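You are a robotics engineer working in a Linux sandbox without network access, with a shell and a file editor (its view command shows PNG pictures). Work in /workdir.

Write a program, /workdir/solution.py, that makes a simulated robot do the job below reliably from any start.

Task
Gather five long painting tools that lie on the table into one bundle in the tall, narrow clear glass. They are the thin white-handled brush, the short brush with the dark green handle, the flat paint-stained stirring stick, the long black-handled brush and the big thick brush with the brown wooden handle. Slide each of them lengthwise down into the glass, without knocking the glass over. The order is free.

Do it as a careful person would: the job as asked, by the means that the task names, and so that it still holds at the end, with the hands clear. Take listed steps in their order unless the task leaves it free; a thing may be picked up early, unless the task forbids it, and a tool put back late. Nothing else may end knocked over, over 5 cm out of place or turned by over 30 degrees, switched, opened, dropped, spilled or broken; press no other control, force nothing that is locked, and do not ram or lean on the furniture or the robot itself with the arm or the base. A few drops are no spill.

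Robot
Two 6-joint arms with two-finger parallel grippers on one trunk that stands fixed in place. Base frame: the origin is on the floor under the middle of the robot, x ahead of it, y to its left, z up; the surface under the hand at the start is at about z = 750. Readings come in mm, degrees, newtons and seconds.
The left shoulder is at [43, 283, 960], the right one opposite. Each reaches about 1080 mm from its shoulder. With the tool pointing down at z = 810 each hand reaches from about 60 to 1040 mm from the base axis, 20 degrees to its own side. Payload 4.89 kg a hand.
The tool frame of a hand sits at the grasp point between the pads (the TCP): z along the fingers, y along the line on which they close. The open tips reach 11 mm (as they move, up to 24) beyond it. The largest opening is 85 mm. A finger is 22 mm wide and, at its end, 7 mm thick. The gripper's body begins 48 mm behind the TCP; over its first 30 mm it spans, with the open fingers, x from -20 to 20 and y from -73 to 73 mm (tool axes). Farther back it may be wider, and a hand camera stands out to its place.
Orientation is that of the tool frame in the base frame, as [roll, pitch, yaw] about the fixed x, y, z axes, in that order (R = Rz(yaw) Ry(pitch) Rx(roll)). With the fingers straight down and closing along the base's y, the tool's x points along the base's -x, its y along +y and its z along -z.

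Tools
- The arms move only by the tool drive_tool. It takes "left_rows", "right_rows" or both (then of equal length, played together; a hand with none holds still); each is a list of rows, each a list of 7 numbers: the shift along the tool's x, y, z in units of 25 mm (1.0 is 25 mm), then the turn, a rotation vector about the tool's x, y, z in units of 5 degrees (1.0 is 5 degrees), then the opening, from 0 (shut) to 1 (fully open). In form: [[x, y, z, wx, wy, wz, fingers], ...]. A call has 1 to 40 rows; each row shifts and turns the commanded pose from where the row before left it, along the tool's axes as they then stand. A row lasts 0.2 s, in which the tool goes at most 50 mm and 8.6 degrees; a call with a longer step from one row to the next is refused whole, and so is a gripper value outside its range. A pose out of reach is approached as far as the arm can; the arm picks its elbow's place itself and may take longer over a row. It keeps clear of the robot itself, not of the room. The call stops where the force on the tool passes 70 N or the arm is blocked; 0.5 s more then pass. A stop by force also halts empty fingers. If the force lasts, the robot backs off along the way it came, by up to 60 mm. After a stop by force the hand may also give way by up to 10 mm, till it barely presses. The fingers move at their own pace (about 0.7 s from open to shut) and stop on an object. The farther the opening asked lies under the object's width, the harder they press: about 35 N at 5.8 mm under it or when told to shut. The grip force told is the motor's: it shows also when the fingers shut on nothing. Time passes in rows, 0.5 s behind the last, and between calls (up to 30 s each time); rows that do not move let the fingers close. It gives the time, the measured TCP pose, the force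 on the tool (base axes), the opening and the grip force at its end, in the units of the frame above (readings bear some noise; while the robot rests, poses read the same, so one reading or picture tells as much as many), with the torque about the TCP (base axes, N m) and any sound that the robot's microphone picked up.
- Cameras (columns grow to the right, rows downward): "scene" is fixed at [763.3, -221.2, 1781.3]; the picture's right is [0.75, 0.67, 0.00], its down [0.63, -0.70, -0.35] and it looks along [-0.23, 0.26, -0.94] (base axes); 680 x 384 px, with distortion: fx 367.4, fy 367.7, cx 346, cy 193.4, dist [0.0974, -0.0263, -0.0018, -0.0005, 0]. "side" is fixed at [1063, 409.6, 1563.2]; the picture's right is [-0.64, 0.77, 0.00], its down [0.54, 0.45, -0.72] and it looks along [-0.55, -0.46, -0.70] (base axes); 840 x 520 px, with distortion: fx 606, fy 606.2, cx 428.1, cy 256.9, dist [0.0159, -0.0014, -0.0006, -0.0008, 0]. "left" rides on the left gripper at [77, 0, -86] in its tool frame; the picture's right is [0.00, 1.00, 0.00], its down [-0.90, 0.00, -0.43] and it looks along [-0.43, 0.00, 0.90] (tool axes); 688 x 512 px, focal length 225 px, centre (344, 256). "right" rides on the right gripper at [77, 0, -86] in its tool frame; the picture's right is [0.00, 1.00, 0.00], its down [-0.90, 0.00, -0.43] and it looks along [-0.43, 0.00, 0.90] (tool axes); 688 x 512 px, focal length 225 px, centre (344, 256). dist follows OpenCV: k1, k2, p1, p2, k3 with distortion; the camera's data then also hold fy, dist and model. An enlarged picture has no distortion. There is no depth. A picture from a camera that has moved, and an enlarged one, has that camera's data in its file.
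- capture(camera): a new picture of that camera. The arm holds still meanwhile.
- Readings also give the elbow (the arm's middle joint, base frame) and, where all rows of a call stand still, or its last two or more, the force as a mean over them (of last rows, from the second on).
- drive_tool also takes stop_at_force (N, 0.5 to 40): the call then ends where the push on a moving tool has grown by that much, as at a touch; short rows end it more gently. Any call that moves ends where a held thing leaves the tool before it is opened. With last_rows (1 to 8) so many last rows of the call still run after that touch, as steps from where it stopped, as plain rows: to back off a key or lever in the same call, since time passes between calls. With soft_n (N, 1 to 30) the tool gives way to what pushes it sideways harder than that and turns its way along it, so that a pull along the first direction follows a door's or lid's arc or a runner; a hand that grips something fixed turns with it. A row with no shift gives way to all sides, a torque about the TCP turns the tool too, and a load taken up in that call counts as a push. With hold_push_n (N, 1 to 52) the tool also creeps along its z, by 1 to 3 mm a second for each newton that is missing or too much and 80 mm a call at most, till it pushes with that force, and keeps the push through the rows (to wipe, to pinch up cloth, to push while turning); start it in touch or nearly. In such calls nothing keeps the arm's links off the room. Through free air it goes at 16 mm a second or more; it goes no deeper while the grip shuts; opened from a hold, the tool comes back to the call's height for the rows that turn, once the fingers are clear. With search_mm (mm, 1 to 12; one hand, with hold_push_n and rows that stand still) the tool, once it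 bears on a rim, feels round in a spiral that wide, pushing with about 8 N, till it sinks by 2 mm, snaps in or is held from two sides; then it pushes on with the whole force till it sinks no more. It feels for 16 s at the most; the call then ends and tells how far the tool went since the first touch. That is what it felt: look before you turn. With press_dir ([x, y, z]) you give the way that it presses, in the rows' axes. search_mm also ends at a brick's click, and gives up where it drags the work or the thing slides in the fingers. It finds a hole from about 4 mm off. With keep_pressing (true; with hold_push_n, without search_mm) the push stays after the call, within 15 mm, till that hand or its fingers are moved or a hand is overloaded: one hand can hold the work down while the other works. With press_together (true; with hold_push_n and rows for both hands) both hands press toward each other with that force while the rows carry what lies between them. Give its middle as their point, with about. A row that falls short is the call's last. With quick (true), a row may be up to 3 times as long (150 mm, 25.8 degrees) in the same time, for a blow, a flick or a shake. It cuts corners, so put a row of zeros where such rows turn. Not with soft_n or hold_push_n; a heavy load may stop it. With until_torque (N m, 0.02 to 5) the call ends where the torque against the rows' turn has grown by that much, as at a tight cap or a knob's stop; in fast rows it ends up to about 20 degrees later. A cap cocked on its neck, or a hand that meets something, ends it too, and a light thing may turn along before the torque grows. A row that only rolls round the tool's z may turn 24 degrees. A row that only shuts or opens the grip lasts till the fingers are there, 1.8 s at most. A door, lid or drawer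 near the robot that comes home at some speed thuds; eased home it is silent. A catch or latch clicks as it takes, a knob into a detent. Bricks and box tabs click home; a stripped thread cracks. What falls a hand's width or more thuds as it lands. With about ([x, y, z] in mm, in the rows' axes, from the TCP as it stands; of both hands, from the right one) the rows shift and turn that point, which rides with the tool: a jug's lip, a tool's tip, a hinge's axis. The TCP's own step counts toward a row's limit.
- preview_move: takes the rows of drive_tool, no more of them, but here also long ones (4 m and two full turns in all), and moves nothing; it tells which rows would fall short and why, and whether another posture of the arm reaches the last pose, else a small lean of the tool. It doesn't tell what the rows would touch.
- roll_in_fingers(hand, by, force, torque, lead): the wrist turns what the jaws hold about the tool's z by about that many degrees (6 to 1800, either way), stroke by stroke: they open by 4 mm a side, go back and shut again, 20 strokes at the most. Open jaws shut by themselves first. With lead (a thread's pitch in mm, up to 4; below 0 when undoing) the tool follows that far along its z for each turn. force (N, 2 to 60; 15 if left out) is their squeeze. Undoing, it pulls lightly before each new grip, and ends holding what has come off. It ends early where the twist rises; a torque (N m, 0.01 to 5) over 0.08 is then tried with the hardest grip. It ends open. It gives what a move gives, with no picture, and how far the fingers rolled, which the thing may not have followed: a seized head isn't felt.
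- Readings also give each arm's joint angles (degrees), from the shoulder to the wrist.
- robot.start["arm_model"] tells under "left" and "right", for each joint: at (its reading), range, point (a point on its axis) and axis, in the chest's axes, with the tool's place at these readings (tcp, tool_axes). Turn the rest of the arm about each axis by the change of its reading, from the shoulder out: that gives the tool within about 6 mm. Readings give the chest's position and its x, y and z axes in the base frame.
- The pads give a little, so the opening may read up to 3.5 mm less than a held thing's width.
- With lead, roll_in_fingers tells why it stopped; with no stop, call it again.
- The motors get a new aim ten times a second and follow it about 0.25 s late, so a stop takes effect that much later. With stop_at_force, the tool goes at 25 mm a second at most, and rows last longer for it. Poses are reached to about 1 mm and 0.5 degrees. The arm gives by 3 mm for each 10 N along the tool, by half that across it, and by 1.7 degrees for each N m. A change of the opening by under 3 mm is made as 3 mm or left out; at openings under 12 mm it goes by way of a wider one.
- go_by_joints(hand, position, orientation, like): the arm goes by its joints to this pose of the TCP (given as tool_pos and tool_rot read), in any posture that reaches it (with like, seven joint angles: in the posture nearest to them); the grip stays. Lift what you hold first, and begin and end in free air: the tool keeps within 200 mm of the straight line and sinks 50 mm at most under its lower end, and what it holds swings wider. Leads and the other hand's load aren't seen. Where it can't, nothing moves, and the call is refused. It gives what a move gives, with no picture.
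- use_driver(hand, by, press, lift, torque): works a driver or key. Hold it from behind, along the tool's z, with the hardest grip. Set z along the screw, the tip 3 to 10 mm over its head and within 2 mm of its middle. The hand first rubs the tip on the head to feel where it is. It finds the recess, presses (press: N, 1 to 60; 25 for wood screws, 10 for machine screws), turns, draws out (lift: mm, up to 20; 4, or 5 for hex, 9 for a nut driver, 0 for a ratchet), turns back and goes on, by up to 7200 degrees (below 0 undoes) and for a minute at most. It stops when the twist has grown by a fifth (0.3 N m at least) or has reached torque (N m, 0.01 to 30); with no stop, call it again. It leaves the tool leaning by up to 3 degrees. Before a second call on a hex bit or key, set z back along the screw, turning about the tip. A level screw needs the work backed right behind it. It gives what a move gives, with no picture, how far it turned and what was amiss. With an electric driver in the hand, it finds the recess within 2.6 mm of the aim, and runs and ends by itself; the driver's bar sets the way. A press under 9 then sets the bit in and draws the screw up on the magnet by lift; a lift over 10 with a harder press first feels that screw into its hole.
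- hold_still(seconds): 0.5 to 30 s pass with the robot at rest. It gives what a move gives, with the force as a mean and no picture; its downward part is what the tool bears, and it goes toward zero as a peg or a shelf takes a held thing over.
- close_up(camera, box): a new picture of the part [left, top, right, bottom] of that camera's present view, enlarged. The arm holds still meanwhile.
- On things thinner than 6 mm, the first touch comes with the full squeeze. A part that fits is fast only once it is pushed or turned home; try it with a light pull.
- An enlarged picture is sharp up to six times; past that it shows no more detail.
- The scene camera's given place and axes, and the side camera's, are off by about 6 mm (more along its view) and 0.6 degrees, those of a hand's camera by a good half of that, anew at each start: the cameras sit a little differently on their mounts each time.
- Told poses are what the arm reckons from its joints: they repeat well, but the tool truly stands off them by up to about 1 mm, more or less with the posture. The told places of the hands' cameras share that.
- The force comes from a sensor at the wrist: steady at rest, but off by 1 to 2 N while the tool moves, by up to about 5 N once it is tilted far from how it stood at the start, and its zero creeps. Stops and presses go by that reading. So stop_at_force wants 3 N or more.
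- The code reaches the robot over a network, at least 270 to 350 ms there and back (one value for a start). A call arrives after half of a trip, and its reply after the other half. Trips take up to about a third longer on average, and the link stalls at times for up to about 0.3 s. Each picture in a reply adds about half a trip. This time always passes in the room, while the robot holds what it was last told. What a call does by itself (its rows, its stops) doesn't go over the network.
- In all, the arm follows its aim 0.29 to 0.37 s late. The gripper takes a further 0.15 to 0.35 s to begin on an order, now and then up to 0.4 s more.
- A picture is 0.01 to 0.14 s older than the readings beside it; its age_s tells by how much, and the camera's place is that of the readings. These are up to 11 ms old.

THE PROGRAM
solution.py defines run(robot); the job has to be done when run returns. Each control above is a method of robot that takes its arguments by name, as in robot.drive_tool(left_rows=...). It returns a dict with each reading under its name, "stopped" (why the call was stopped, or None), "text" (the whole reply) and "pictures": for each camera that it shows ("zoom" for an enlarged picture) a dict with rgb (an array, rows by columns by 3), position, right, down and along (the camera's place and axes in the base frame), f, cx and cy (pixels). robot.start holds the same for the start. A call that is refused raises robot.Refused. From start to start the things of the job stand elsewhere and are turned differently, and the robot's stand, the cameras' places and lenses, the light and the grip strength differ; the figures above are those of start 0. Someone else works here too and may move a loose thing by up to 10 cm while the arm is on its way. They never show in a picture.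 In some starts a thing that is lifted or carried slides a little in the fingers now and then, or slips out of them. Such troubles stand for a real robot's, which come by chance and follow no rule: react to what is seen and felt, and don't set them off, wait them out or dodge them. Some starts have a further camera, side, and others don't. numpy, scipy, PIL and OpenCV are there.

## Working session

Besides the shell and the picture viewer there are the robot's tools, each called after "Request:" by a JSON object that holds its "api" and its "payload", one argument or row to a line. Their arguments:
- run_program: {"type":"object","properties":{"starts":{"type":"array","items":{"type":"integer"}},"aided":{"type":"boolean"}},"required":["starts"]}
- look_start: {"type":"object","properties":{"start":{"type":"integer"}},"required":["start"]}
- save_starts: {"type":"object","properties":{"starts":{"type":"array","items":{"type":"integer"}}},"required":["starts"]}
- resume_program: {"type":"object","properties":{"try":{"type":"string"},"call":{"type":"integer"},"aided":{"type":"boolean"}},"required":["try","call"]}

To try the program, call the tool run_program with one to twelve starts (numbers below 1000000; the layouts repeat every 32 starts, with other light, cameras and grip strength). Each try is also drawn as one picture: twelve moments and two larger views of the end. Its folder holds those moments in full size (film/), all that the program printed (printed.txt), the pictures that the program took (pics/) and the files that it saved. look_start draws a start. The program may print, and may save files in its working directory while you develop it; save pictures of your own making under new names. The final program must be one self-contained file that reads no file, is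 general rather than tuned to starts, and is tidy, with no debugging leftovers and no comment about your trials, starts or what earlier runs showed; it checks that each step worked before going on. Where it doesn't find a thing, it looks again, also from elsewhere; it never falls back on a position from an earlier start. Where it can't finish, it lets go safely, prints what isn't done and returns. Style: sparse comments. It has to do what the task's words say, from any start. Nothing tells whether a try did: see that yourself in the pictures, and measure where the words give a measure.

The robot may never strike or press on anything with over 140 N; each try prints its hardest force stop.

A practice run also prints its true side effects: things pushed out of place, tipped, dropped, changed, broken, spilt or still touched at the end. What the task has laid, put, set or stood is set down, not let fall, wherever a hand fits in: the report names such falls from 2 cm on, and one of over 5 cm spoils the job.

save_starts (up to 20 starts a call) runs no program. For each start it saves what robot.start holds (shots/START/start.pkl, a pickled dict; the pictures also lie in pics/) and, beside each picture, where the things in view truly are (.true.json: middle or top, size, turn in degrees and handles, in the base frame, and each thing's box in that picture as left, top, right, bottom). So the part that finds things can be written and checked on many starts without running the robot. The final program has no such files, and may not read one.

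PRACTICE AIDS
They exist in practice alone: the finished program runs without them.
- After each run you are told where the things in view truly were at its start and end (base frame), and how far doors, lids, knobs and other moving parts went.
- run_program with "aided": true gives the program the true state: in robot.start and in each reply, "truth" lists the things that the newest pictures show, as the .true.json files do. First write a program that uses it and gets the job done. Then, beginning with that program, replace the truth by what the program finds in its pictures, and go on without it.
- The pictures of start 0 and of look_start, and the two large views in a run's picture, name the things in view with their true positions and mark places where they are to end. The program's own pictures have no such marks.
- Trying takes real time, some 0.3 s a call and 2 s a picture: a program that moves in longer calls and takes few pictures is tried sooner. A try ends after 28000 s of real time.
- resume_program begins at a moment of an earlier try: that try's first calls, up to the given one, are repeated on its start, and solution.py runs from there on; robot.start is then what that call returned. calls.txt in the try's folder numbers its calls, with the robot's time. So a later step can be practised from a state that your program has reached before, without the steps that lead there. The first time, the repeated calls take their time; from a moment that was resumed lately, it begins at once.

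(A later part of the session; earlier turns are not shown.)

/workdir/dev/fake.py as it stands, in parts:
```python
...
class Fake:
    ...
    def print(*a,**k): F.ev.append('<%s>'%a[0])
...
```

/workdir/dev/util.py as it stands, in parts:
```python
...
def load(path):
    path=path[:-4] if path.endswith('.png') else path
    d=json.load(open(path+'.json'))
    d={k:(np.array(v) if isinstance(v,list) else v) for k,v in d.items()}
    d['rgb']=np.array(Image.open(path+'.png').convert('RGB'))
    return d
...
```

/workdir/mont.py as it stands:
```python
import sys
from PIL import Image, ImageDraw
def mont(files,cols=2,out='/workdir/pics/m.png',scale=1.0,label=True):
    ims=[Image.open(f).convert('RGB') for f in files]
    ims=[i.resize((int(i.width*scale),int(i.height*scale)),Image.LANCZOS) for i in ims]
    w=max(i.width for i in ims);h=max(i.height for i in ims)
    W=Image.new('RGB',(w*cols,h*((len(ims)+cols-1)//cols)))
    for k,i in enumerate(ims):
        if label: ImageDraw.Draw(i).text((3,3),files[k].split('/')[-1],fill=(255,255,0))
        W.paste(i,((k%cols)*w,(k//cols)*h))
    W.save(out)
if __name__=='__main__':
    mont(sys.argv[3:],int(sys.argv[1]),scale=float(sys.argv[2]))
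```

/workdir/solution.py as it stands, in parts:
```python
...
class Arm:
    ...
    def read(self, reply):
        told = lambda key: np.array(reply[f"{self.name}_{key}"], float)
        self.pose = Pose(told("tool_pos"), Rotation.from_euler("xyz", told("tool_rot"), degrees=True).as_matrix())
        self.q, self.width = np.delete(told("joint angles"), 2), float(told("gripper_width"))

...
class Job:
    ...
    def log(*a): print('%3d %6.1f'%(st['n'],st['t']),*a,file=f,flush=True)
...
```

View /workdir/runs/020_start904/film.png

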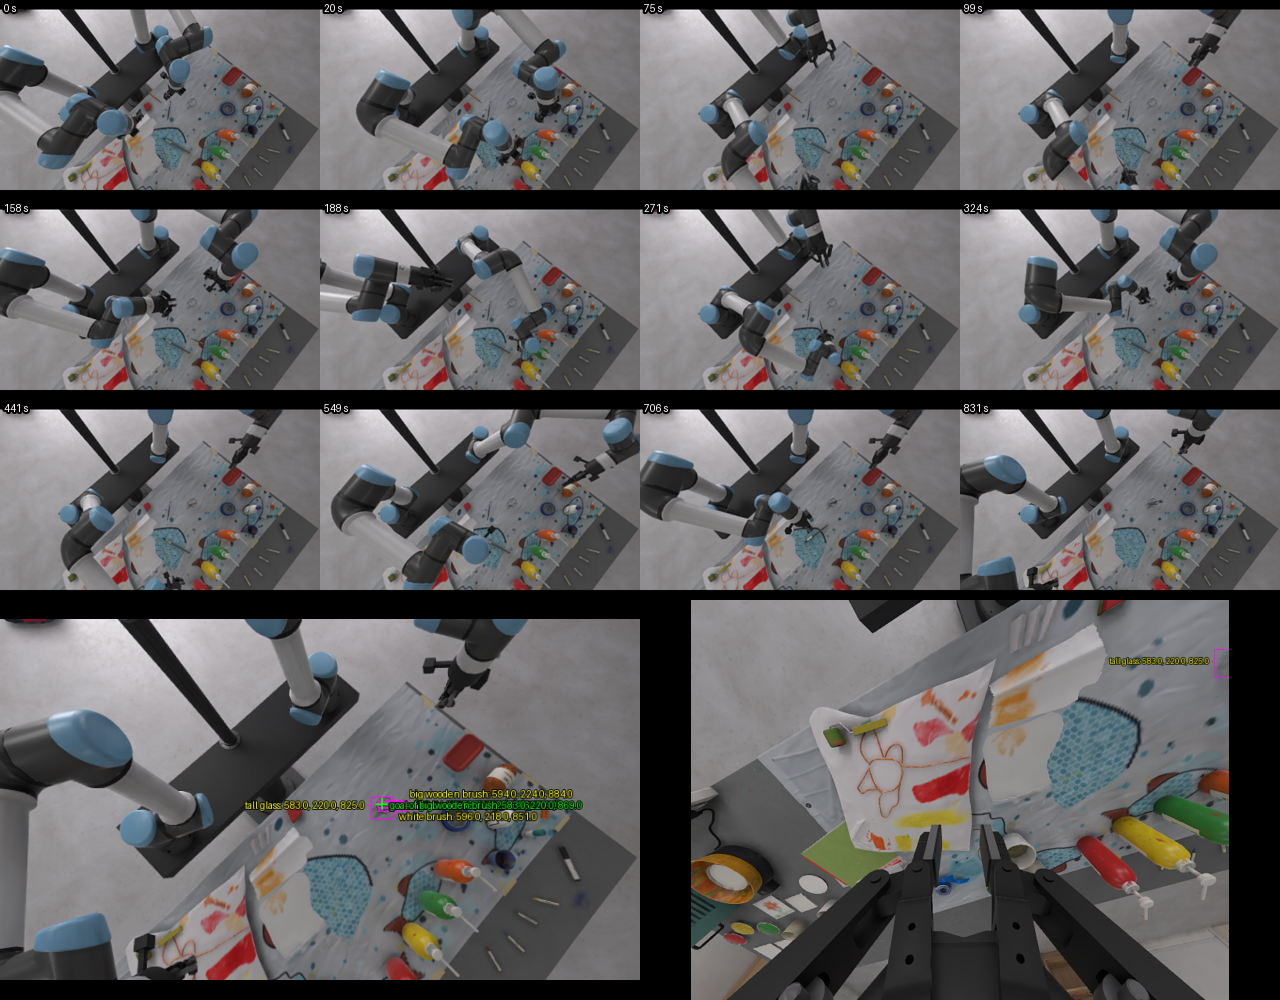

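```bash
cd /workdir/dev && cat ev.py stats.py | head -40; python ev.py 020; python stats.py 020; grep -h 'stirring' ../runs/020_start895/log.txt ../runs/020_start135/log.txt | cut -c1-130
```

```text
import sys,re,glob
for d in sys.argv[1:]:
  for f in sorted(glob.glob(f'/workdir/runs/{d}*/log.txt')):
    L=open(f).read().split('\n'); print('==',f.split('/')[-2],L[-2])
    for i,l in enumerate(L):
        m=re.search(r'HELD .*dfoot \[(.*)\] dang (.*)',l)
        if m and (max(abs(float(x)) for x in m[1].split())>7 or abs(float(m[2]))>3): print(l[:170])
        if 'line_up None' in l or 'find_rim None' in l or 'look_again None' in l or 'passed its limit' in l or 'blocked' in l or ('TRUE tall' in l and i>12): print(l[:170])
        if 'stopped in' in l and 'changed by' in l and not re.search(r', 7[678]\d\.\d\] w',l): print(l[:110])
        if 'TROUBLE' in l:
            for k in L[max(0,i-(2 if 'slipped' in l else 6)):i]:
                if 'TRUE' in k or ('slipped' in l and 'drive' in k and 'NOT' not in k): print('   ',k[:125])
            print(l)
            for k in L[i:]:
                if 'find_lying' in k and l.split('the ')[-2 if 'slipped' in l else -1].split()[0] in k: print('   ->',k); break
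import sys,re,glob,collections
import numpy as np
S=collections.defaultdict(list)
for d in sys.argv[1:]:
  for f in sorted(glob.glob(f'/workdir/runs/{d}*/log.txt')):
    first={}
    for l in open(f):
        m=re.search(r'(find_lying|look_again|HELD|STANDING) (green|stirring|white|black|big)[a-z ]* (\d\.\d\d)',l)
        if m: S[m[1],m[2]].append(float(m[3]))
for k in sorted(S):
    v=np.sort(S[k]); print(k,len(v),' '.join('%.2f'%x for x in v[:14]),'.. med %.2f max %.2f'%(np.median(v),v[-1]))
== 020_start135 181  618.9 cpu 241
 68  242.6 find_raised HELD stirring stick 0.44 c=[ 562.9 -135.2 1013.8] az 24.6 el 89.6 dfoot [  1.8   0.5 -11.5] dang 0.3
     88  301.9     drive r 5 [786.0, -246.1, 876.9] w 6.5 F [0.0, -0.3, -0.3]  
     89  308.4     drive r 40 [728.9, -199.5, 1087.5] w 0.0 F [0.5, -0.1, -0.3] stopped in row 13 (right hand): the held thing le
 89  308.4 TROUBLE the white brush slipped out of the fingers
   -> 100  321.6 find_lying white brush 0.68 c=[ 736.8 -214.5  753. ] az -9.4 el 0.0
118  410.6 find_raised HELD white brush 0.43 c=[ 457.4 -158.8  906.4] az -165.0 el 67.9 dfoot [-66.6 -17.5 -46.6] dang -22.3
== 020_start895 156  522.4 cpu 192
== 020_start904 242  831.1 cpu 377
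     30   99.2     drive l 21 [595.5, 442.8, 1198.2] w 85.3 F [1.7, 2.7, -1.1]  
     31  103.9     drive r 27 [692.2, 71.8, 1032.8] w 0.0 F [0.3, -0.5, 1.7] stopped in row 14 (right hand): the held thing left 
 31  103.9 TROUBLE the green brush slipped out of the fingers
   ->  42  118.3 find_lying green brush 0.71 c=[826.3  55.  753. ] az 22.8 el 0.0
     59  200.8     drive l 16 [640.2, 53.2, 797.5] w 0.0 F [0.7, 0.5, 0.2] stopped in row 15 (left hand): the held thing left the
 59  200.8 TROUBLE the green brush slipped out of the fingers
   ->  71  216.6 find_lying green brush 0.69 c=[660.5  41.8 753. ] az -35.9 el 0.0
 90  309.6     drive r 22 [579.1, 213.0, 912.7] w 5.4 F [-0.7, 0.0, 2.7] stopped in row 22 (right hand): the f
    204  697.8     drive l 21 [598.6, 440.4, 1199.4] w 16.0 F [0.9, 3.1, -0.5]  
    205  705.7     drive r 40 [583.6, -45.9, 1165.7] w 0.0 F [-0.3, -1.5, 2.1] stopped in row 23 (right hand): the held thing lef
205  705.7 TROUBLE the big wooden brush slipped out of the fingers
   -> 216  722.9 find_lying big wooden brush 0.55 c=[662.7 -21.1 756. ] az -100.3 el -0.0
== 020_start913 141  480.5 cpu 175
('HELD', 'big') 12 0.45 0.45 0.46 0.47 0.48 0.48 0.51 0.52 0.52 0.53 0.53 0.54 .. med 0.49 max 0.54
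('HELD', 'black') 12 0.48 0.49 0.52 0.53 0.53 0.53 0.55 0.55 0.56 0.57 0.57 0.58 .. med 0.54 max 0.58
('HELD', 'green') 12 0.51 0.52 0.52 0.53 0.53 0.53 0.54 0.54 0.54 0.55 0.56 0.56 .. med 0.54 max 0.56
('HELD', 'stirring') 12 0.41 0.44 0.47 0.47 0.48 0.49 0.49 0.50 0.50 0.50 0.51 0.51 .. med 0.49 max 0.51
('HELD', 'white') 12 0.43 0.43 0.45 0.45 0.45 0.46 0.47 0.49 0.50 0.51 0.51 0.55 .. med 0.46 max 0.55
('STANDING', 'big') 4 0.29 0.34 0.36 0.40 .. med 0.35 max 0.40
('STANDING', 'black') 4 0.18 0.32 0.53 0.60 .. med 0.43 max 0.60
('STANDING', 'green') 4 0.30 0.30 0.30 0.32 .. med 0.30 max 0.32
('STANDING', 'stirring') 4 0.41 0.42 0.43 0.50 .. med 0.42 max 0.50
('STANDING', 'white') 4 0.39 0.41 0.49 0.52 .. med 0.45 max 0.52
('find_lying', 'big') 16 0.25 0.26 0.55 0.58 0.58 0.60 0.60 0.60 0.62 0.62 0.62 0.62 0.62 0.62 .. med 0.61 max 0.63
('find_lying', 'black') 13 0.22 0.55 0.56 0.56 0.56 0.56 0.58 0.59 0.62 0.62 0.62 0.64 0.64 .. med 0.58 max 0.64
('find_lying', 'green') 10 0.28 0.29 0.30 0.30 0.54 0.54 0.55 0.55 0.69 0.71 .. med 0.54 max 0.71
('find_lying', 'stirring') 10 0.42 0.42 0.46 0.47 0.56 0.56 0.57 0.57 0.57 0.57 .. med 0.56 max 0.57
('find_lying', 'white') 12 0.34 0.68 0.71 0.71 0.72 0.72 0.72 0.72 0.72 0.72 0.72 0.72 .. med 0.72 max 0.72
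('look_again', 'big') 5 0.44 0.45 0.48 0.50 0.54 .. med 0.48 max 0.54
('look_again', 'black') 4 0.49 0.52 0.55 0.57 .. med 0.54 max 0.57
('look_again', 'green') 6 0.39 0.41 0.43 0.43 0.58 0.58 .. med 0.43 max 0.58
('look_again', 'stirring') 4 0.40 0.42 0.52 0.53 .. med 0.47 max 0.53
('look_again', 'white') 5 0.66 0.66 0.70 0.71 0.71 .. med 0.70 max 0.71
 18   30.4 find_lying stirring stick 0.42 c=[477.8  40.1 753. ] az -38.4 el 0.0
 50  143.5 find_lying stirring stick 0.42 c=[477.7  40.3 753. ] az -38.4 el 0.0
 50  143.5 plan stirring stick cost 0.4 ('right', 142, 10, 0, 1) None
 56  190.3 look_again stirring stick 0.40 c=[477.1  39.6 753. ] az -38.4 el 0.0 d [-0.6 -0.7  0. ]
 64  220.1 find_raised HELD stirring stick 0.47 c=[ 718.2  188.4 1022.9] az -149.0 el 89.8 dfoot [ 0.9  0.3 -1.7] dang -0.0
 66  223.7 find_raised HELD stirring stick 0.49 c=[714.  186.5 991.8] az -139.7 el 89.9 dfoot [ 0.1  0.1 -2.9] dang -0.0
 68  228.5 find_raised HELD stirring stick 0.48 c=[714.  186.5 944.2] az -139.7 el 89.9 dfoot [ 0.4  0.2 -0.6] dang -0.0
 73  242.6 find_raised STANDING stirring stick 0.41 c=[738.6 194.1 835.3] az 15.0 el 75.1 dfoot [-9.4 -2.5 -1.2] dang 14.9
 18   31.3 find_lying stirring stick 0.47 c=[545.5  31.6 753. ] az -120.0 el -0.0
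 50  142.8 find_lying stirring stick 0.46 c=[545.6  31.4 753. ] az -120.3 el -0.0
 50  142.8 plan stirring stick cost 1.4 ('right', 142, 20, 0, 1) None
 58  196.3 look_again stirring stick 0.42 c=[543.9  32.2 753. ] az 58.5 el 0.0 d [-3.   1.6  0. ]
 68  242.6 find_raised HELD stirring stick 0.44 c=[ 562.9 -135.2 1013.8] az 24.6 el 89.6 dfoot [  1.8   0.5 -11.5] dang 0.3
 70  245.7 find_raised HELD stirring stick 0.41 c=[ 557.6 -133.1  995.6] az 135.8 el 89.8 dfoot [ 0.2  0.  -0. ] dang -0.0
 72  250.3 find_raised HELD stirring stick 0.47 c=[ 557.4 -133.2  948.6] az 135.8 el 89.8 dfoot [0.2 0.1 3.4] dang -0.0
 77  263.8 find_raised STANDING stirring stick 0.50 c=[ 579.1 -128.5  839. ] az 14.4 el 73.4 dfoot [-14.8  -3.8   3.2] dang 16.6
```

```bash
cd /workdir/dev && awk '$1>=100 && $1<=132' ../runs/020_start135/log.txt | cut -c1-170
```

```text
100  321.6     close_up {'camera': 'right', 'box': [342, 110, 571, 280]}
100  321.6 find_rim [ 573.2 -127.7  900. ]
100  321.6 find_lying white brush 0.68 c=[ 736.8 -214.5  753. ] az -9.4 el 0.0
100  321.6 find_lying black brush 0.62 c=[378.8 106.9 755. ] az -48.4 el 0.0
100  321.6 find_lying big wooden brush 0.60 c=[735.3  -3.4 756. ] az 85.0 el 0.0
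100  321.6 plan white brush cost 2.9 ('right', 150, 20, 0, 1) None
101  360.7     drive l 23 [439.8, 0.2, 1231.2] w 85.1 F [1.8, -1.3, 2.3]  
102  365.8     drive r 20 [793.9, -224.9, 996.6] w 18.8 F [0.0, -0.3, 0.4]  
103  365.8     close_up {'camera': 'left', 'box': [228, 0, 460, 172]}
103  365.8 find_rim [ 574.2 -129.   900. ]
104  371.1     drive r 16 [793.0, -224.9, 876.5] w 18.8 F [0.4, -0.8, 0.6]  
105  371.1     close_up {'camera': 'left', 'box': [228, 0, 460, 173]}
105  371.1 find_rim [ 574.3 -129.   900. ]
106  371.1     close_up {'camera': 'right', 'box': [234, 117, 455, 282]}
106  371.1 look_again white brush 0.66 c=[ 736.8 -215.   753. ] az -9.7 el 0.0 d [ 0.  -0.1  0. ]
107  377.3     drive r 16 [792.7, -225.1, 791.9] w 18.8 F [0.0, -0.7, 0.7]  
108  380.7     drive r 15 [793.0, -225.1, 776.6] w 18.8 F [0.4, -0.3, 1.2] stopped in row 13 (right hand): the force on the tool changed by as much as was asked; the comm
108  380.7 drive NOT ARRIVED [-1.5 -0.2  5.8]
109  383.3     drive r 5 [793.0, -225.1, 776.7] w 6.5 F [0.5, -0.5, 0.6]  
110  384.9     drive r 3 [793.0, -224.9, 796.5] w 6.5 F [0.4, -0.7, -0.3]  
111  386.9     drive r 5 [792.9, -224.9, 877.2] w 6.5 F [-0.1, -0.8, -0.6]  
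112  398.4     drive r 40 [665.7, -128.3, 1074.5] w 6.5 F [0.4, 1.4, -1.1]  
113  401.4     drive r 10 [534.3, -139.1, 1112.1] w 6.5 F [0.9, 2.2, -1.5]  
114  401.4     close_up {'camera': 'left', 'box': [169, 0, 519, 261]}
114  401.4 find_rim [ 574.3 -129.1  900. ]
114  401.4 find_raised HELD white brush 0.45 c=[ 557.6 -132.8 1051.2] az -8.5 el 89.6 dfoot [ 0.   0.  -2.3] dang 0.3
115  405.8     drive r 4 [533.9, -139.4, 1070.3] w 6.5 F [0.6, 2.3, -1.1]  
116  405.8     close_up {'camera': 'left', 'box': [189, 0, 499, 231]}
116  405.8 find_rim [ 574.3 -129.   900. ]
116  405.8 find_raised HELD white brush 0.45 c=[ 559.3 -132.6 1008.4] az -3.8 el 89.8 dfoot [ 1.1  0.3 -1.1] dang 0.3
117  410.6     drive r 5 [531.5, -139.4, 1021.4] w 6.5 F [0.6, 2.2, -1.1]  
118  410.6     close_up {'camera': 'left', 'box': [211, 0, 477, 199]}
118  410.6 find_rim [ 574.2 -129.   900. ]
118  410.6 find_raised HELD white brush 0.43 c=[ 457.4 -158.8  906.4] az -165.0 el 67.9 dfoot [-66.6 -17.5 -46.6] dang -22.3
118  410.6 line_up way 15 foot [ 553.7 -134.4  774. ]
119  418.2     drive r 26 [563.2, -131.7, 926.9] w 6.5 F [0.6, 2.0, -1.0]  
120  420.8     drive r 6 [563.2, -131.8, 927.0] w 18.8 F [0.4, 1.8, -0.7]  
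121  422.8     drive r 5 [514.7, -144.6, 959.9] w 18.8 F [0.7, 1.9, -1.3]  
122  424.4     drive r 3 [514.8, -144.4, 1003.3] w 18.8 F [0.6, 2.2, -1.5]  
123  424.4     close_up {'camera': 'left', 'box': [228, 0, 460, 173]}
123  424.4 find_rim [ 574.2 -129.2  900. ]
123  424.4 find_raised STANDING white brush 0.49 c=[ 574.2 -129.2  837.2] az 44.2 el 77.1 dfoot [-14.4 -14.  -14.1] dang 12.9
123  424.4 plan black brush cost 1.2 ('right', 175, 20, 0, 1) None
124  432.1     drive l 14 [637.0, 76.2, 1206.4] w 85.1 F [-1.3, -0.4, 1.1]  
125  438.9     drive r 27 [417.7, 62.0, 1057.2] w 18.8 F [0.9, -0.5, 0.2]  
126  438.9     close_up {'camera': 'left', 'box': [248, 9, 506, 201]}
126  438.9 find_rim [ 572.3 -130.2  900. ]
127  442.3     drive r 7 [417.5, 61.5, 876.6] w 18.8 F [0.5, 0.0, 0.5]  
128  442.3     close_up {'camera': 'left', 'box': [247, 8, 505, 200]}
128  442.3 find_rim [ 572.3 -130.2  900. ]
129  442.3     close_up {'camera': 'right', 'box': [214, 88, 474, 282]}
129  442.3 look_again black brush 0.57 c=[379.7 107.2 755. ] az -47.8 el 0.0 d [ 0.1 -0.5  0. ]
130  448.5     drive r 16 [418.9, 62.7, 792.7] w 18.8 F [0.7, -0.1, 0.4]  
131  452.1     drive r 15 [419.1, 63.0, 776.7] w 18.8 F [0.5, -0.3, 1.0] stopped in row 14 (right hand): the force on the tool changed by as much as was asked; the comman
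131  452.1 drive NOT ARRIVED [-1.3  0.7  5.9]
132  454.7     drive r 5 [419.1, 63.0, 776.8] w 7.6 F [0.6, -0.4, 0.8]  
```

```bash
cd /workdir/dev && cat build.sh && ./build.sh && python -m pyflakes ../solution.py 2>&1 | head; python - <<'EOF'
import ast,re
s=open('/workdir/solution.py').read(); t=ast.parse(s)
names=[n.name for n in ast.walk(t) if isinstance(n,(ast.FunctionDef,ast.ClassDef))]+[x.id for n in t.body if isinstance(n,ast.Assign) for g in n.targets for x in ast.walk(g) if isinstance(x,ast.Name)]+[a.name for n in t.body if isinstance(n,(ast.Import,ast.ImportFrom)) for a in n.names]
print('unused:',[n for n in names if len(re.findall(r'\b'+re.escape(n)+r'\b',s))<2])
print([w for w in ('truth','open(','pickle','log(','shim','time.') if w in s], len(s.splitlines()))
EOF
grep -n '#' ../solution.py; sed -n '/^def mottling/,/^def stripe/p' ../solution.py; cp ../solution.py old/final_v1.py; md5sum ../solution.py
```

```text
#!/bin/bash
cd /workdir/dev
cat p0_head.py p1_view.py p2_find.py p3_arm.py p4_plan.py p5_job.py > /workdir/solution.py
[ "$1" = dev ] && cat shim.py >> /workdir/solution.py
python -c "import ast;ast.parse(open('/workdir/solution.py').read())"; wc -l /workdir/solution.py
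1147 /workdir/solution.py
python3.13: No module named pyflakes
unused: ['numpy']
['log('] 1147
61:# ---------------------------------------------------------------- pictures
247:# ---------------------------------------------------------------- finding things
254:# Parts run from the foot of the handle to the head, grips are distances from the foot, and a match
255:# counts from the score `sure` on. Shorter tools go in first, so that the hand stays above the bundle.
391:# ---------------------------------------------------------------- arms
520:# ---------------------------------------------------------------- planning
522:# A grip is a tool's foot and axis in the frame of the hand that holds it.
784:# ---------------------------------------------------------------- the job
787:# A survey is a shift of the cameras in x and y, and a factor on the score that counts as a match.
804:    # ---- moving
854:    # ---- looking
966:    # ---- handling
def mottling(tone, sigma):
    """From 0 to 1, how much the hue changes between red and yellow from spot to spot."""
    hue = tone[..., 1] - 0.63 * tone[..., 2]
    return np.minimum(blur(np.abs(hue - blur(hue, sigma)), sigma) / 0.055, 1) ** 2


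def likeness(part, tone, plane):
    spread = np.float32([0.5, *(0.13 + 0.35 * np.abs(part.tone[1:]))])
    alike = np.exp(-0.5 * (((tone - np.float32(part.tone)) / spread) ** 2).sum(axis=2))
    face_on = not plane.pixel[2].any()
    return alike * mottling(tone, 4 / plane.step) if part.mottled and face_on else alike


def stripe(tone, gap):
dbdc1fe73483962d224f459964ddf96e  ../solution.py
```

Request:
{"api": "run_program", "payload": {
  "starts": [1024,1057,1090,1123,1156,1189,1222,1255,1289,1322,1355,1388]
}}

```text
start 1024: the program ran to its end; ended at 583 s after 167 calls; force stops 0; side effects: none; picture: runs/021_start1024/film.png
truly, at the start (base frame, mm): white brush middle [730.0, -176.0, 753.0], turned -21.0 degrees; tall glass middle [693.0, 91.0, 825.0], turned 68.0 degrees; green brush middle [720.0, -203.0, 753.0], turned -13.0 degrees; stirring stick middle [605.0, 248.0, 752.0], turned -168.0 degrees; art brush middle [465.0, 77.0, 755.0], turned 147.0 degrees; big wooden brush middle [614.0, -45.0, 756.0], turned -168.0 degrees; used kitchen paper middle [609.0, -276.0, 751.0], its own corners [[498.0, -337.0, 750.0], [704.0, -395.0, 750.0], [719.0, -195.0, 758.0], [531.0, -128.0, 750.0]], 100% lying open; folded kitchen paper middle [437.0, -174.0, 761.0], its own corners [[478.0, -328.0, 751.0], [502.0, -54.0, 750.0], [362.0, -23.0, 750.0], [377.0, -289.0, 751.0]], 100% lying open
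truly, at the end (base frame, mm): white brush middle [702.0, 91.0, 851.0], turned 20.0 degrees; tall glass middle [693.0, 91.0, 825.0], turned 68.0 degrees; green brush middle [699.0, 101.0, 824.0], turned 65.0 degrees; stirring stick middle [703.0, 92.0, 837.0], turned -153.0 degrees; art brush middle [707.0, 84.0, 871.0], turned 17.0 degrees; big wooden brush middle [701.0, 91.0, 885.0], turned 11.0 degrees; foam paint roller middle [330.0, -627.0, 815.0], turned 92.0 degrees
truly, parts that move: orange paint pump slides from 0 (shut) to 13 (open) mm: -0 at the start, -0 to -0 on the way, -0 at the end; green paint pump slides from 0 (shut) to 13 (open) mm: -0 at the start, -0 to -0 on the way, -0 at the end; yellow paint pump slides from 0 (shut) to 13 (open) mm: -0 at the start, -0 to -0 on the way, -0 at the end; red paint pump slides from 0 (shut) to 13 (open) mm: -0 at the start, -0 to -0 on the way, -0 at the end
Trying again: the fingers missed the stirring stick.
All five tools stand in the glass.

start 1057: the program ran to its end; ended at 480 s after 145 calls; force stops 0; side effects: none; picture: runs/021_start1057/film.png
truly, at the start (base frame, mm): white brush middle [730.0, -226.0, 753.0], turned -21.0 degrees; tall glass middle [514.0, 216.0, 825.0], turned 167.0 degrees; green brush middle [720.0, -253.0, 753.0], turned -13.0 degrees; stirring stick middle [737.0, 131.0, 752.0], turned 40.0 degrees; art brush middle [379.0, 269.0, 755.0], turned -94.0 degrees; big wooden brush middle [689.0, 37.0, 756.0], turned 170.0 degrees; folded kitchen paper middle [438.0, -224.0, 762.0], its own corners [[478.0, -378.0, 751.0], [502.0, -104.0, 750.0], [364.0, -73.0, 750.0], [377.0, -339.0, 750.0]], 100% lying open
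truly, at the end (base frame, mm): white brush middle [522.0, 218.0, 851.0], turned 21.0 degrees; tall glass middle [514.0, 216.0, 825.0], turned 167.0 degrees; green brush middle [525.0, 219.0, 824.0], turned 28.0 degrees; stirring stick middle [523.0, 219.0, 837.0], turned -158.0 degrees; art brush middle [521.0, 229.0, 871.0], turned 22.0 degrees; big wooden brush middle [522.0, 218.0, 885.0], turned 16.0 degrees
truly, parts that move: orange paint pump slides from 0 (shut) to 13 (open) mm: -0 at the start, -0 to -0 on the way, -0 at the end; green paint pump slides from 0 (shut) to 13 (open) mm: -0 at the start, -0 to -0 on the way, -0 at the end; yellow paint pump slides from 0 (shut) to 13 (open) mm: -0 at the start, -0 to -0 on the way, -0 at the end; red paint pump slides from 0 (shut) to 13 (open) mm: -0 at the start, -0 to -0 on the way, -0 at the end
All five tools stand in the glass.

start 1090: the program ran to its end; ended at 504 s after 148 calls; force stops 0; side effects: none; picture: runs/021_start1090/film.png
truly, at the start (base frame, mm): white brush middle [730.0, -126.0, 753.0], turned -21.0 degrees; tall glass middle [454.0, 134.0, 825.0], turned 29.0 degrees; green brush middle [720.0, -153.0, 753.0], turned -13.0 degrees; stirring stick middle [601.0, 277.0, 752.0], turned 32.0 degrees; art brush middle [414.0, 394.0, 755.0], turned 34.0 degrees; big wooden brush middle [719.0, 132.0, 756.0], turned -88.0 degrees; folded kitchen paper middle [438.0, -124.0, 762.0], its own corners [[478.0, -278.0, 751.0], [502.0, -4.0, 750.0], [364.0, 27.0, 750.0], [377.0, -239.0, 750.0]], 100% lying open; used kitchen paper middle [608.0, -227.0, 751.0], its own corners [[498.0, -288.0, 750.0], [703.0, -345.0, 750.0], [719.0, -145.0, 758.0], [531.0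, -78.0, 750.0]], 100% lying open
truly, at the end (base frame, mm): white brush middle [462.0, 133.0, 851.0], turned 17.0 degrees; tall glass middle [454.0, 134.0, 825.0], turned 29.0 degrees; green brush middle [458.0, 144.0, 823.0], turned 90.0 degrees; stirring stick middle [464.0, 133.0, 837.0], turned -153.0 degrees; art brush middle [464.0, 145.0, 872.0], turned 28.0 degrees; big wooden brush middle [453.0, 139.0, 887.0], turned -4.0 degrees; foam paint roller middle [330.0, -577.0, 815.0], turned 92.0 degrees; painted paper cushion middle [529.0, -567.0, 785.0]; roller head middle [330.0, -640.0, 827.0], turned to -1.6 degrees (shut 0.0, open 360.0)
truly, parts that move: orange paint pump slides from 0 (shut) to 13 (open) mm: -0 at the start, -0 to -0 on the way, -0 at the end; green paint pump slides from 0 (shut) to 13 (open) mm: -0 at the start, -0 to -0 on the way, -0 at the end; yellow paint pump slides from 0 (shut) to 13 (open) mm: -0 at the start, -0 to -0 on the way, -0 at the end; red paint pump slides from 0 (shut) to 13 (open) mm: -0 at the start, -0 to -0 on the way, -0 at the end; roller head turns from 0 (shut) to 360 (open) degrees: -1.6 at the start, -1.6 to -1.6 on the way, -1.6 at the end
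All five tools stand in the glass.

start 1123: the program ran to its end; ended at 487 s after 146 calls; force stops 0; side effects: none; picture: runs/021_start1123/film.png
truly, at the start (base frame, mm): white brush middle [730.0, -176.0, 753.0], turned -21.0 degrees; tall glass middle [817.0, 111.0, 825.0], turned 0.0 degrees; green brush middle [720.0, -203.0, 753.0], turned -13.0 degrees; stirring stick middle [321.0, 197.0, 752.0], turned -160.0 degrees; art brush middle [496.0, 288.0, 755.0], turned 140.0 degrees; big wooden brush middle [779.0, -29.0, 756.0], turned -33.0 degrees; folded kitchen paper middle [438.0, -174.0, 762.0], its own corners [[478.0, -328.0, 751.0], [502.0, -54.0, 750.0], [364.0, -23.0, 750.0], [377.0, -289.0, 750.0]], 100% lying open
truly, at the end (base frame, mm): white brush middle [830.0, 108.0, 851.0], turned 24.0 degrees; tall glass middle [817.0, 111.0, 825.0], turned 0.0 degrees; green brush middle [827.0, 116.0, 824.0], turned 39.0 degrees; stirring stick middle [822.0, 119.0, 837.0], turned -148.0 degrees; art brush middle [824.0, 117.0, 872.0], turned 5.0 degrees; big wooden brush middle [831.0, 101.0, 884.0], turned -7.0 degrees; foam paint roller middle [330.0, -627.0, 815.0], turned 92.0 degrees; painted paper cushion middle [529.0, -617.0, 785.0]
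truly, parts that move: orange paint pump slides from 0 (shut) to 13 (open) mm: -0 at the start, -0 to -0 on the way, -0 at the end; green paint pump slides from 0 (shut) to 13 (open) mm: -0 at the start, -0 to -0 on the way, -0 at the end; yellow paint pump slides from 0 (shut) to 13 (open) mm: -0 at the start, -0 to -0 on the way, -0 at the end; red paint pump slides from 0 (shut) to 13 (open) mm: -0 at the start, -0 to -0 on the way, -0 at the end
All five tools stand in the glass.

start 1156: the program ran to its end; ended at 488 s after 143 calls; force stops 0; side effects: none; picture: runs/021_start1156/film.png
truly, at the start (base frame, mm): white brush middle [730.0, -176.0, 753.0], turned -21.0 degrees; tall glass middle [737.0, 114.0, 825.0], turned -179.0 degrees; green brush middle [720.0, -203.0, 753.0], turned -13.0 degrees; stirring stick middle [730.0, 306.0, 752.0], turned -136.0 degrees; art brush middle [577.0, 116.0, 755.0], turned -163.0 degrees; big wooden brush middle [701.0, -1.0, 756.0], turned -10.0 degrees
truly, at the end (base frame, mm): white brush middle [744.0, 111.0, 851.0], turned 11.0 degrees; tall glass middle [737.0, 114.0, 825.0], turned -178.0 degrees; green brush middle [746.0, 117.0, 823.0], turned 28.0 degrees; stirring stick middle [745.0, 116.0, 837.0], turned -179.0 degrees; art brush middle [746.0, 122.0, 871.0], turned 31.0 degrees; big wooden brush middle [742.0, 132.0, 885.0], turned 25.0 degrees; foam paint roller middle [330.0, -627.0, 815.0], turned 92.0 degrees; painted paper cushion middle [529.0, -617.0, 785.0]
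truly, parts that move: orange paint pump slides from 0 (shut) to 13 (open) mm: -0 at the start, -0 to -0 on the way, -0 at the end; green paint pump slides from 0 (shut) to 13 (open) mm: -0 at the start, -0 to -0 on the way, -0 at the end; yellow paint pump slides from 0 (shut) to 13 (open) mm: -0 at the start, -0 to -0 on the way, -0 at the end; red paint pump slides from 0 (shut) to 13 (open) mm: -0 at the start, -0 to -0 on the way, -0 at the end
All five tools stand in the glass.

start 1189: the program ran to its end; ended at 592 s after 177 calls; force stops 0; side effects: none; picture: runs/021_start1189/film.png
truly, at the start (base frame, mm): white brush middle [730.0, -126.0, 753.0], turned -21.0 degrees; tall glass middle [708.0, 97.0, 825.0], turned -53.0 degrees; green brush middle [720.0, -153.0, 753.0], turned -13.0 degrees; stirring stick middle [578.0, 232.0, 752.0], turned -170.0 degrees; art brush middle [433.0, 305.0, 755.0], turned 81.0 degrees; big wooden brush middle [602.0, 71.0, 756.0], turned 84.0 degrees; folded kitchen paper middle [438.0, -124.0, 762.0], its own corners [[478.0, -278.0, 751.0], [502.0, -4.0, 750.0], [364.0, 27.0, 750.0], [377.0, -239.0, 750.0]], 100% lying open; used kitchen paper middle [608.0, -227.0, 751.0], its own corners [[498.0, -288.0, 750.0], [703.0, -345.0, 750.0], [719.0, -145.0, 758.0], [531.0, -78.0, 750.0]], 100% lying open
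truly, at the end (base frame, mm): white brush middle [717.0, 102.0, 852.0], turned 29.0 degrees; tall glass middle [708.0, 97.0, 825.0], turned -53.0 degrees; green brush middle [717.0, 107.0, 824.0], turned 57.0 degrees; stirring stick middle [720.0, 98.0, 838.0], turned 27.0 degrees; art brush middle [722.0, 88.0, 873.0], turned -12.0 degrees; big wooden brush middle [715.0, 99.0, 885.0], turned 13.0 degrees; foam paint roller middle [330.0, -577.0, 815.0], turned 92.0 degrees; painted paper cushion middle [529.0, -567.0, 785.0]; roller head middle [330.0, -640.0, 827.0], turned to -1.6 degrees (shut 0.0, open 360.0)
truly, parts that move: orange paint pump slides from 0 (shut) to 13 (open) mm: -0 at the start, -0 to -0 on the way, -0 at the end; green paint pump slides from 0 (shut) to 13 (open) mm: -0 at the start, -0 to -0 on the way, -0 at the end; yellow paint pump slides from 0 (shut) to 13 (open) mm: -0 at the start, -0 to -0 on the way, -0 at the end; red paint pump slides from 0 (shut) to 13 (open) mm: -0 at the start, -0 to -0 on the way, -0 at the end; roller head turns from 0 (shut) to 360 (open) degrees: -1.6 at the start, -1.6 to -1.6 on the way, -1.6 at the end
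Trying again: the black brush slipped out of the fingers.
All five tools stand in the glass.

start 1222: the program ran to its end; ended at 525 s after 153 calls; force stops 0; side effects: none; picture: runs/021_start1222/film.png
truly, at the start (base frame, mm): white brush middle [680.0, -226.0, 753.0], turned -21.0 degrees; tall glass middle [563.0, -48.0, 825.0], turned 67.0 degrees; green brush middle [670.0, -253.0, 753.0], turned -13.0 degrees; stirring stick middle [346.0, 161.0, 752.0], turned 121.0 degrees; art brush middle [351.0, 307.0, 755.0], turned -31.0 degrees; big wooden brush middle [550.0, 62.0, 756.0], turned 23.0 degrees; orange paint pump middle [894.0, 225.0, 988.0], slid to -0.0 (shut 0.0, open 13.0); folded kitchen paper middle [388.0, -224.0, 762.0], its own corners [[428.0, -378.0, 751.0], [452.0, -104.0, 750.0], [314.0, -73.0, 750.0], [327.0, -339.0, 750.0]], 100% lying open
truly, at the end (base frame, mm): white brush middle [569.0, -40.0, 850.0], turned 36.0 degrees; tall glass middle [563.0, -48.0, 825.0], turned 67.0 degrees; green brush middle [573.0, -42.0, 824.0], turned 46.0 degrees; stirring stick middle [572.0, -50.0, 837.0], turned -166.0 degrees; art brush middle [573.0, -44.0, 871.0], turned 27.0 degrees; big wooden brush middle [567.0, -38.0, 886.0], turned 14.0 degrees; lid middle [620.0, 640.0, 809.0], turned 90.0 degrees
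truly, parts that move: orange paint pump slides from 0 (shut) to 13 (open) mm: -0 at the start, -0 to -0 on the way, -0 at the end; green paint pump slides from 0 (shut) to 13 (open) mm: -0 at the start, -0 to -0 on the way, -0 at the end; yellow paint pump slides from 0 (shut) to 13 (open) mm: -0 at the start, -0 to -0 on the way, -0 at the end; red paint pump slides from 0 (shut) to 13 (open) mm: -0 at the start, -0 to -0 on the way, -0 at the end
All five tools stand in the glass.

start 1255: the program ran to its end; ended at 552 s after 159 calls; force stops 0; side effects: none; picture: runs/021_start1255/film.png
truly, at the start (base frame, mm): white brush middle [730.0, -226.0, 753.0], turned -21.0 degrees; tall glass middle [572.0, -129.0, 825.0], turned 172.0 degrees; green brush middle [720.0, -253.0, 753.0], turned -13.0 degrees; stirring stick middle [544.0, 30.0, 752.0], turned -122.0 degrees; art brush middle [378.0, 105.0, 755.0], turned -49.0 degrees; big wooden brush middle [734.0, -6.0, 756.0], turned 85.0 degrees; folded kitchen paper middle [438.0, -224.0, 762.0], its own corners [[478.0, -378.0, 751.0], [502.0, -104.0, 750.0], [364.0, -73.0, 750.0], [377.0, -339.0, 750.0]], 100% lying open; used kitchen paper middle [608.0, -327.0, 751.0], its own corners [[498.0, -388.0, 750.0], [703.0, -445.0, 750.0], [719.0, -245.0, 758.0], [531.0, -178.0, 750.0]], 100% lying open; pleated white paper middle [317.0, -207.0, 756.0], its own corners [[341.0, -268.0, 750.0], [349.0, -180.0, 750.0], [295.0, -128.0, 750.0], [288.0, -246.0, 752.0]], 87% lying open
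truly, at the end (base frame, mm): white brush middle [579.0, -129.0, 850.0], turned 16.0 degrees; tall glass middle [572.0, -129.0, 825.0], turned 172.0 degrees; green brush middle [575.0, -120.0, 823.0], turned 75.0 degrees; stirring stick middle [580.0, -132.0, 837.0], turned -165.0 degrees; art brush middle [583.0, -138.0, 871.0], turned 1.0 degrees; big wooden brush middle [580.0, -122.0, 886.0], turned 0.0 degrees
truly, parts that move: orange paint pump slides from 0 (shut) to 13 (open) mm: -0 at the start, -0 to -0 on the way, -0 at the end; green paint pump slides from 0 (shut) to 13 (open) mm: -0 at the start, -0 to -0 on the way, -0 at the end; yellow paint pump slides from 0 (shut) to 13 (open) mm: -0 at the start, -0 to -0 on the way, -0 at the end; red paint pump slides from 0 (shut) to 13 (open) mm: -0 at the start, -0 to -0 on the way, -0 at the end
All five tools stand in the glass.

start 1289: the program ran to its end; ended at 460 s after 138 calls; force stops 0; side effects: none; picture: runs/021_start1289/film.png
truly, at the start (base frame, mm): white brush middle [730.0, -226.0, 753.0], turned -21.0 degrees; tall glass middle [795.0, 69.0, 825.0], turned -108.0 degrees; green brush middle [720.0, -253.0, 753.0], turned -13.0 degrees; stirring stick middle [514.0, 314.0, 752.0], turned -143.0 degrees; art brush middle [519.0, 133.0, 755.0], turned 108.0 degrees; big wooden brush middle [596.0, -99.0, 756.0], turned 166.0 degrees; folded kitchen paper middle [438.0, -224.0, 762.0], its own corners [[478.0, -378.0, 751.0], [502.0, -104.0, 750.0], [364.0, -73.0, 750.0], [377.0, -339.0, 750.0]], 100% lying open; used kitchen paper middle [608.0, -327.0, 751.0], its own corners [[498.0, -388.0, 750.0], [703.0, -445.0, 750.0], [719.0, -245.0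, 758.0], [531.0, -178.0, 750.0]], 100% lying open; orange paint pump middle [944.0, 225.0, 988.0], slid to -0.0 (shut 0.0, open 13.0)
truly, at the end (base frame, mm): white brush middle [803.0, 73.0, 851.0], turned 26.0 degrees; tall glass middle [795.0, 69.0, 825.0], turned -108.0 degrees; green brush middle [794.0, 81.0, 824.0], turned 94.0 degrees; stirring stick middle [806.0, 70.0, 838.0], turned 31.0 degrees; art brush middle [809.0, 64.0, 871.0], turned 17.0 degrees; big wooden brush middle [801.0, 73.0, 885.0], turned 21.0 degrees
truly, parts that move: orange paint pump slides from 0 (shut) to 13 (open) mm: -0 at the start, -0 to -0 on the way, -0 at the end; green paint pump slides from 0 (shut) to 13 (open) mm: -0 at the start, -0 to -0 on the way, -0 at the end; yellow paint pump slides from 0 (shut) to 13 (open) mm: -0 at the start, -0 to -0 on the way, -0 at the end; red paint pump slides from 0 (shut) to 13 (open) mm: -0 at the start, -0 to -0 on the way, -0 at the end
All five tools stand in the glass.

start 1322: the program ran to its end; ended at 411 s after 127 calls; force stops 0; side effects: none; picture: runs/021_start1322/film.png
truly, at the start (base frame, mm): white brush middle [730.0, -226.0, 753.0], turned -21.0 degrees; tall glass middle [825.0, 118.0, 825.0], turned -51.0 degrees; green brush middle [720.0, -253.0, 753.0], turned -13.0 degrees; stirring stick middle [718.0, 100.0, 752.0], turned -88.0 degrees; art brush middle [385.0, 224.0, 755.0], turned 6.0 degrees; big wooden brush middle [728.0, -102.0, 756.0], turned -152.0 degrees; orange paint pump middle [944.0, 225.0, 988.0], slid to -0.0 (shut 0.0, open 13.0); used kitchen paper middle [608.0, -327.0, 751.0], its own corners [[498.0, -388.0, 750.0], [703.0, -445.0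, 750.0], [719.0, -245.0, 758.0], [531.0, -178.0, 750.0]], 100% lying open; folded kitchen paper middle [438.0, -224.0, 762.0], its own corners [[478.0, -378.0, 751.0], [502.0, -104.0, 750.0], [364.0, -73.0, 750.0], [377.0, -339.0, 750.0]], 100% lying open
truly, at the end (base frame, mm): white brush middle [832.0, 126.0, 851.0], turned 35.0 degrees; tall glass middle [825.0, 118.0, 825.0], turned -51.0 degrees; green brush middle [834.0, 125.0, 824.0], turned 51.0 degrees; stirring stick middle [835.0, 111.0, 838.0], turned 2.0 degrees; art brush middle [838.0, 121.0, 871.0], turned 33.0 degrees; big wooden brush middle [831.0, 128.0, 885.0], turned 30.0 degrees
truly, parts that move: orange paint pump slides from 0 (shut) to 13 (open) mm: -0 at the start, -0 to -0 on the way, -0 at the end; green paint pump slides from 0 (shut) to 13 (open) mm: -0 at the start, -0 to -0 on the way, -0 at the end; yellow paint pump slides from 0 (shut) to 13 (open) mm: -0 at the start, -0 to -0 on the way, -0 at the end; red paint pump slides from 0 (shut) to 13 (open) mm: -0 at the start, -0 to -0 on the way, -0 at the end
All five tools stand in the glass.

start 1355: the program ran to its end; ended at 418 s after 130 calls; force stops 0; side effects: none; picture: runs/021_start1355/film.png
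truly, at the start (base frame, mm): white brush middle [680.0, -226.0, 753.0], turned -21.0 degrees; tall glass middle [496.0, 123.0, 825.0], turned 97.0 degrees; green brush middle [670.0, -253.0, 753.0], turned -13.0 degrees; stirring stick middle [657.0, -51.0, 752.0], turned 76.0 degrees; art brush middle [304.0, 98.0, 755.0], turned 47.0 degrees; big wooden brush middle [514.0, -8.0, 756.0], turned -25.0 degrees; folded kitchen paper middle [388.0, -224.0, 762.0], its own corners [[428.0, -378.0, 751.0], [452.0, -104.0, 750.0], [314.0, -73.0, 750.0], [327.0, -339.0, 750.0]], 100% lying open; used kitchen paper middle [558.0, -327.0, 751.0], its own corners [[448.0, -388.0, 750.0], [653.0, -445.0, 750.0], [669.0, -245.0, 758.0], [481.0, -178.0, 750.0]], 100% lying open
truly, at the end (base frame, mm): white brush middle [503.0, 134.0, 851.0], turned 37.0 degrees; tall glass middle [496.0, 123.0, 825.0], turned 97.0 degrees; green brush middle [507.0, 121.0, 824.0], turned -3.0 degrees; stirring stick middle [506.0, 124.0, 838.0], turned -169.0 degrees; art brush middle [506.0, 127.0, 871.0], turned 41.0 degrees; big wooden brush middle [498.0, 141.0, 884.0], turned 49.0 degrees; lid middle [620.0, 640.0, 809.0], turned 90.0 degrees
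truly, parts that move: orange paint pump slides from 0 (shut) to 13 (open) mm: -0 at the start, -0 to -0 on the way, -0 at the end; green paint pump slides from 0 (shut) to 13 (open) mm: -0 at the start, -0 to -0 on the way, -0 at the end; yellow paint pump slides from 0 (shut) to 13 (open) mm: -0 at the start, -0 to -0 on the way, -0 at the end; red paint pump slides from 0 (shut) to 13 (open) mm: -0 at the start, -0 to -0 on the way, -0 at the end
All five tools stand in the glass.

start 1388: the program ran to its end; ended at 470 s after 148 calls; force stops 0; side effects: none; picture: runs/021_start1388/film.png
truly, at the start (base frame, mm): white brush middle [730.0, -176.0, 753.0], turned -21.0 degrees; tall glass middle [809.0, 25.0, 825.0], turned 14.0 degrees; green brush middle [720.0, -203.0, 753.0], turned -13.0 degrees; stirring stick middle [667.0, 334.0, 752.0], turned -18.0 degrees; art brush middle [416.0, 276.0, 755.0], turned 6.0 degrees; big wooden brush middle [595.0, 5.0, 756.0], turned 117.0 degrees; folded kitchen paper middle [438.0, -174.0, 762.0], its own corners [[478.0, -328.0, 751.0], [502.0, -54.0, 750.0], [364.0, -23.0, 750.0], [377.0, -289.0, 750.0]], 100% lying open; used kitchen paper middle [608.0, -277.0, 751.0], its own corners [[498.0, -338.0, 750.0], [703.0, -395.0, 750.0], [719.0, -195.0, 758.0], [531.0, -128.0, 750.0]], 100% lying open
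truly, at the end (base frame, mm): white brush middle [819.0, 20.0, 850.0], turned -4.0 degrees; tall glass middle [809.0, 25.0, 825.0], turned 14.0 degrees; green brush middle [821.0, 27.0, 824.0], turned 14.0 degrees; stirring stick middle [818.0, 29.0, 837.0], turned 0.0 degrees; art brush middle [821.0, 26.0, 874.0], turned -11.0 degrees; big wooden brush middle [817.0, 42.0, 885.0], turned 25.0 degrees; foam paint roller middle [330.0, -627.0, 815.0], turned 92.0 degrees; painted paper cushion middle [529.0, -617.0, 785.0]
truly, parts that move: orange paint pump slides from 0 (shut) to 13 (open) mm: -0 at the start, -0 to -0 on the way, -0 at the end; green paint pump slides from 0 (shut) to 13 (open) mm: -0 at the start, -0 to -0 on the way, -0 at the end; yellow paint pump slides from 0 (shut) to 13 (open) mm: -0 at the start, -0 to -0 on the way, -0 at the end; red paint pump slides from 0 (shut) to 13 (open) mm: -0 at the start, -0 to -0 on the way, -0 at the end
All five tools stand in the glass.
```

```bash
cd /workdir/runs/021_start1024 && sed -n 46,72p calls.txt | cut -c1-200; ls pics | sed -n 1,200p | grep png | tr '\n' ' '
```

```text
46 147.9 s close_up
47 148.4 s close_up
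48 148.9 s close_up
49 149.4 s close_up
50 149.9 s close_up
51 186.7 s drive_tool
52 195.9 s drive_tool
53 199.3 s drive_tool
54 200.0 s close_up
55 203.1 s drive_tool
56 203.7 s close_up
57 204.6 s close_up
58 209.5 s drive_tool
59 212.8 s drive_tool
60 215.4 s drive_tool
61 217.6 s drive_tool
62 219.9 s drive_tool
63 231.4 s drive_tool
64 236.6 s drive_tool
65 243.5 s drive_tool
66 249.2 s drive_tool
67 249.6 s close_up
68 250.1 s close_up
69 250.7 s close_up
70 251.2 s close_up
71 251.7 s close_up
72 252.2 s close_up
000_left.png 000_right.png 000_scene.png 000_side.png 002_zoom.png 005_zoom.png 008_zoom.png 011_zoom.png 016_zoom.png 017_zoom.png 018_zoom.png 019_zoom.png 020_zoom.png 021_zoom.png 022_zoom.png 023_zoom.png 028_zoom.png 031_zoom.png 032_zoom.png 044_zoom.png 046_zoom.png 049_zoom.png 054_zoom.png 058_zoom.png 059_zoom.png 061_zoom.png 062_zoom.png 063_zoom.png 064_zoom.png 065_zoom.png 066_zoom.png 072_zoom.png 074_zoom.png 075_zoom.png 088_zoom.png 089_zoom.png 090_zoom.png 091_zoom.png 092_zoom.png 093_zoom.png 094_zoom.png 095_zoom.png 099_zoom.png 101_zoom.png 102_zoom.png 112_zoom.png 114_zoom.png 116_zoom.png 122_zoom.png 125_zoom.png 128_zoom.png 129_zoom.png 138_zoom.png 140_zoom.png 142_zoom.png 148_zoom.png 150_zoom.png 152_zoom.png 153_zoom.png 163_zoom.png 165_zoom.png 167_zoom.png 173_zoom.png 176_zoom.png 178_zoom.png 179_zoom.png 188_zoom.png 191_zoom.png 193_zoom.png 198_zoom.png 
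```

```bash
cd /workdir/runs/021_start1024/pics && python /workdir/mont.py 3 0.6 065_zoom.png 072_zoom.png 074_zoom.png 075_zoom.png 088_zoom.png 089_zoom.png 101_zoom.png 102_zoom.png 198_zoom.png && cp /workdir/pics/m.png /workdir/pics/m2.png; cd /workdir/runs; python /workdir/mont.py 4 0.48 $(for d in 021_*; do python - "$d" <<'EOF'
import glob,sys,json
Z=sorted(glob.glob(sys.argv[1]+'/pics/*_zoom.png'))
fs=[json.load(open(z[:-4]+'.json'))['f'] for z in Z]
i=len(Z)-1
if len(set(round(f) for f in fs[-8:]))==1: i-=8
print(Z[i])
EOF
done)
```

```text
(no output)
```

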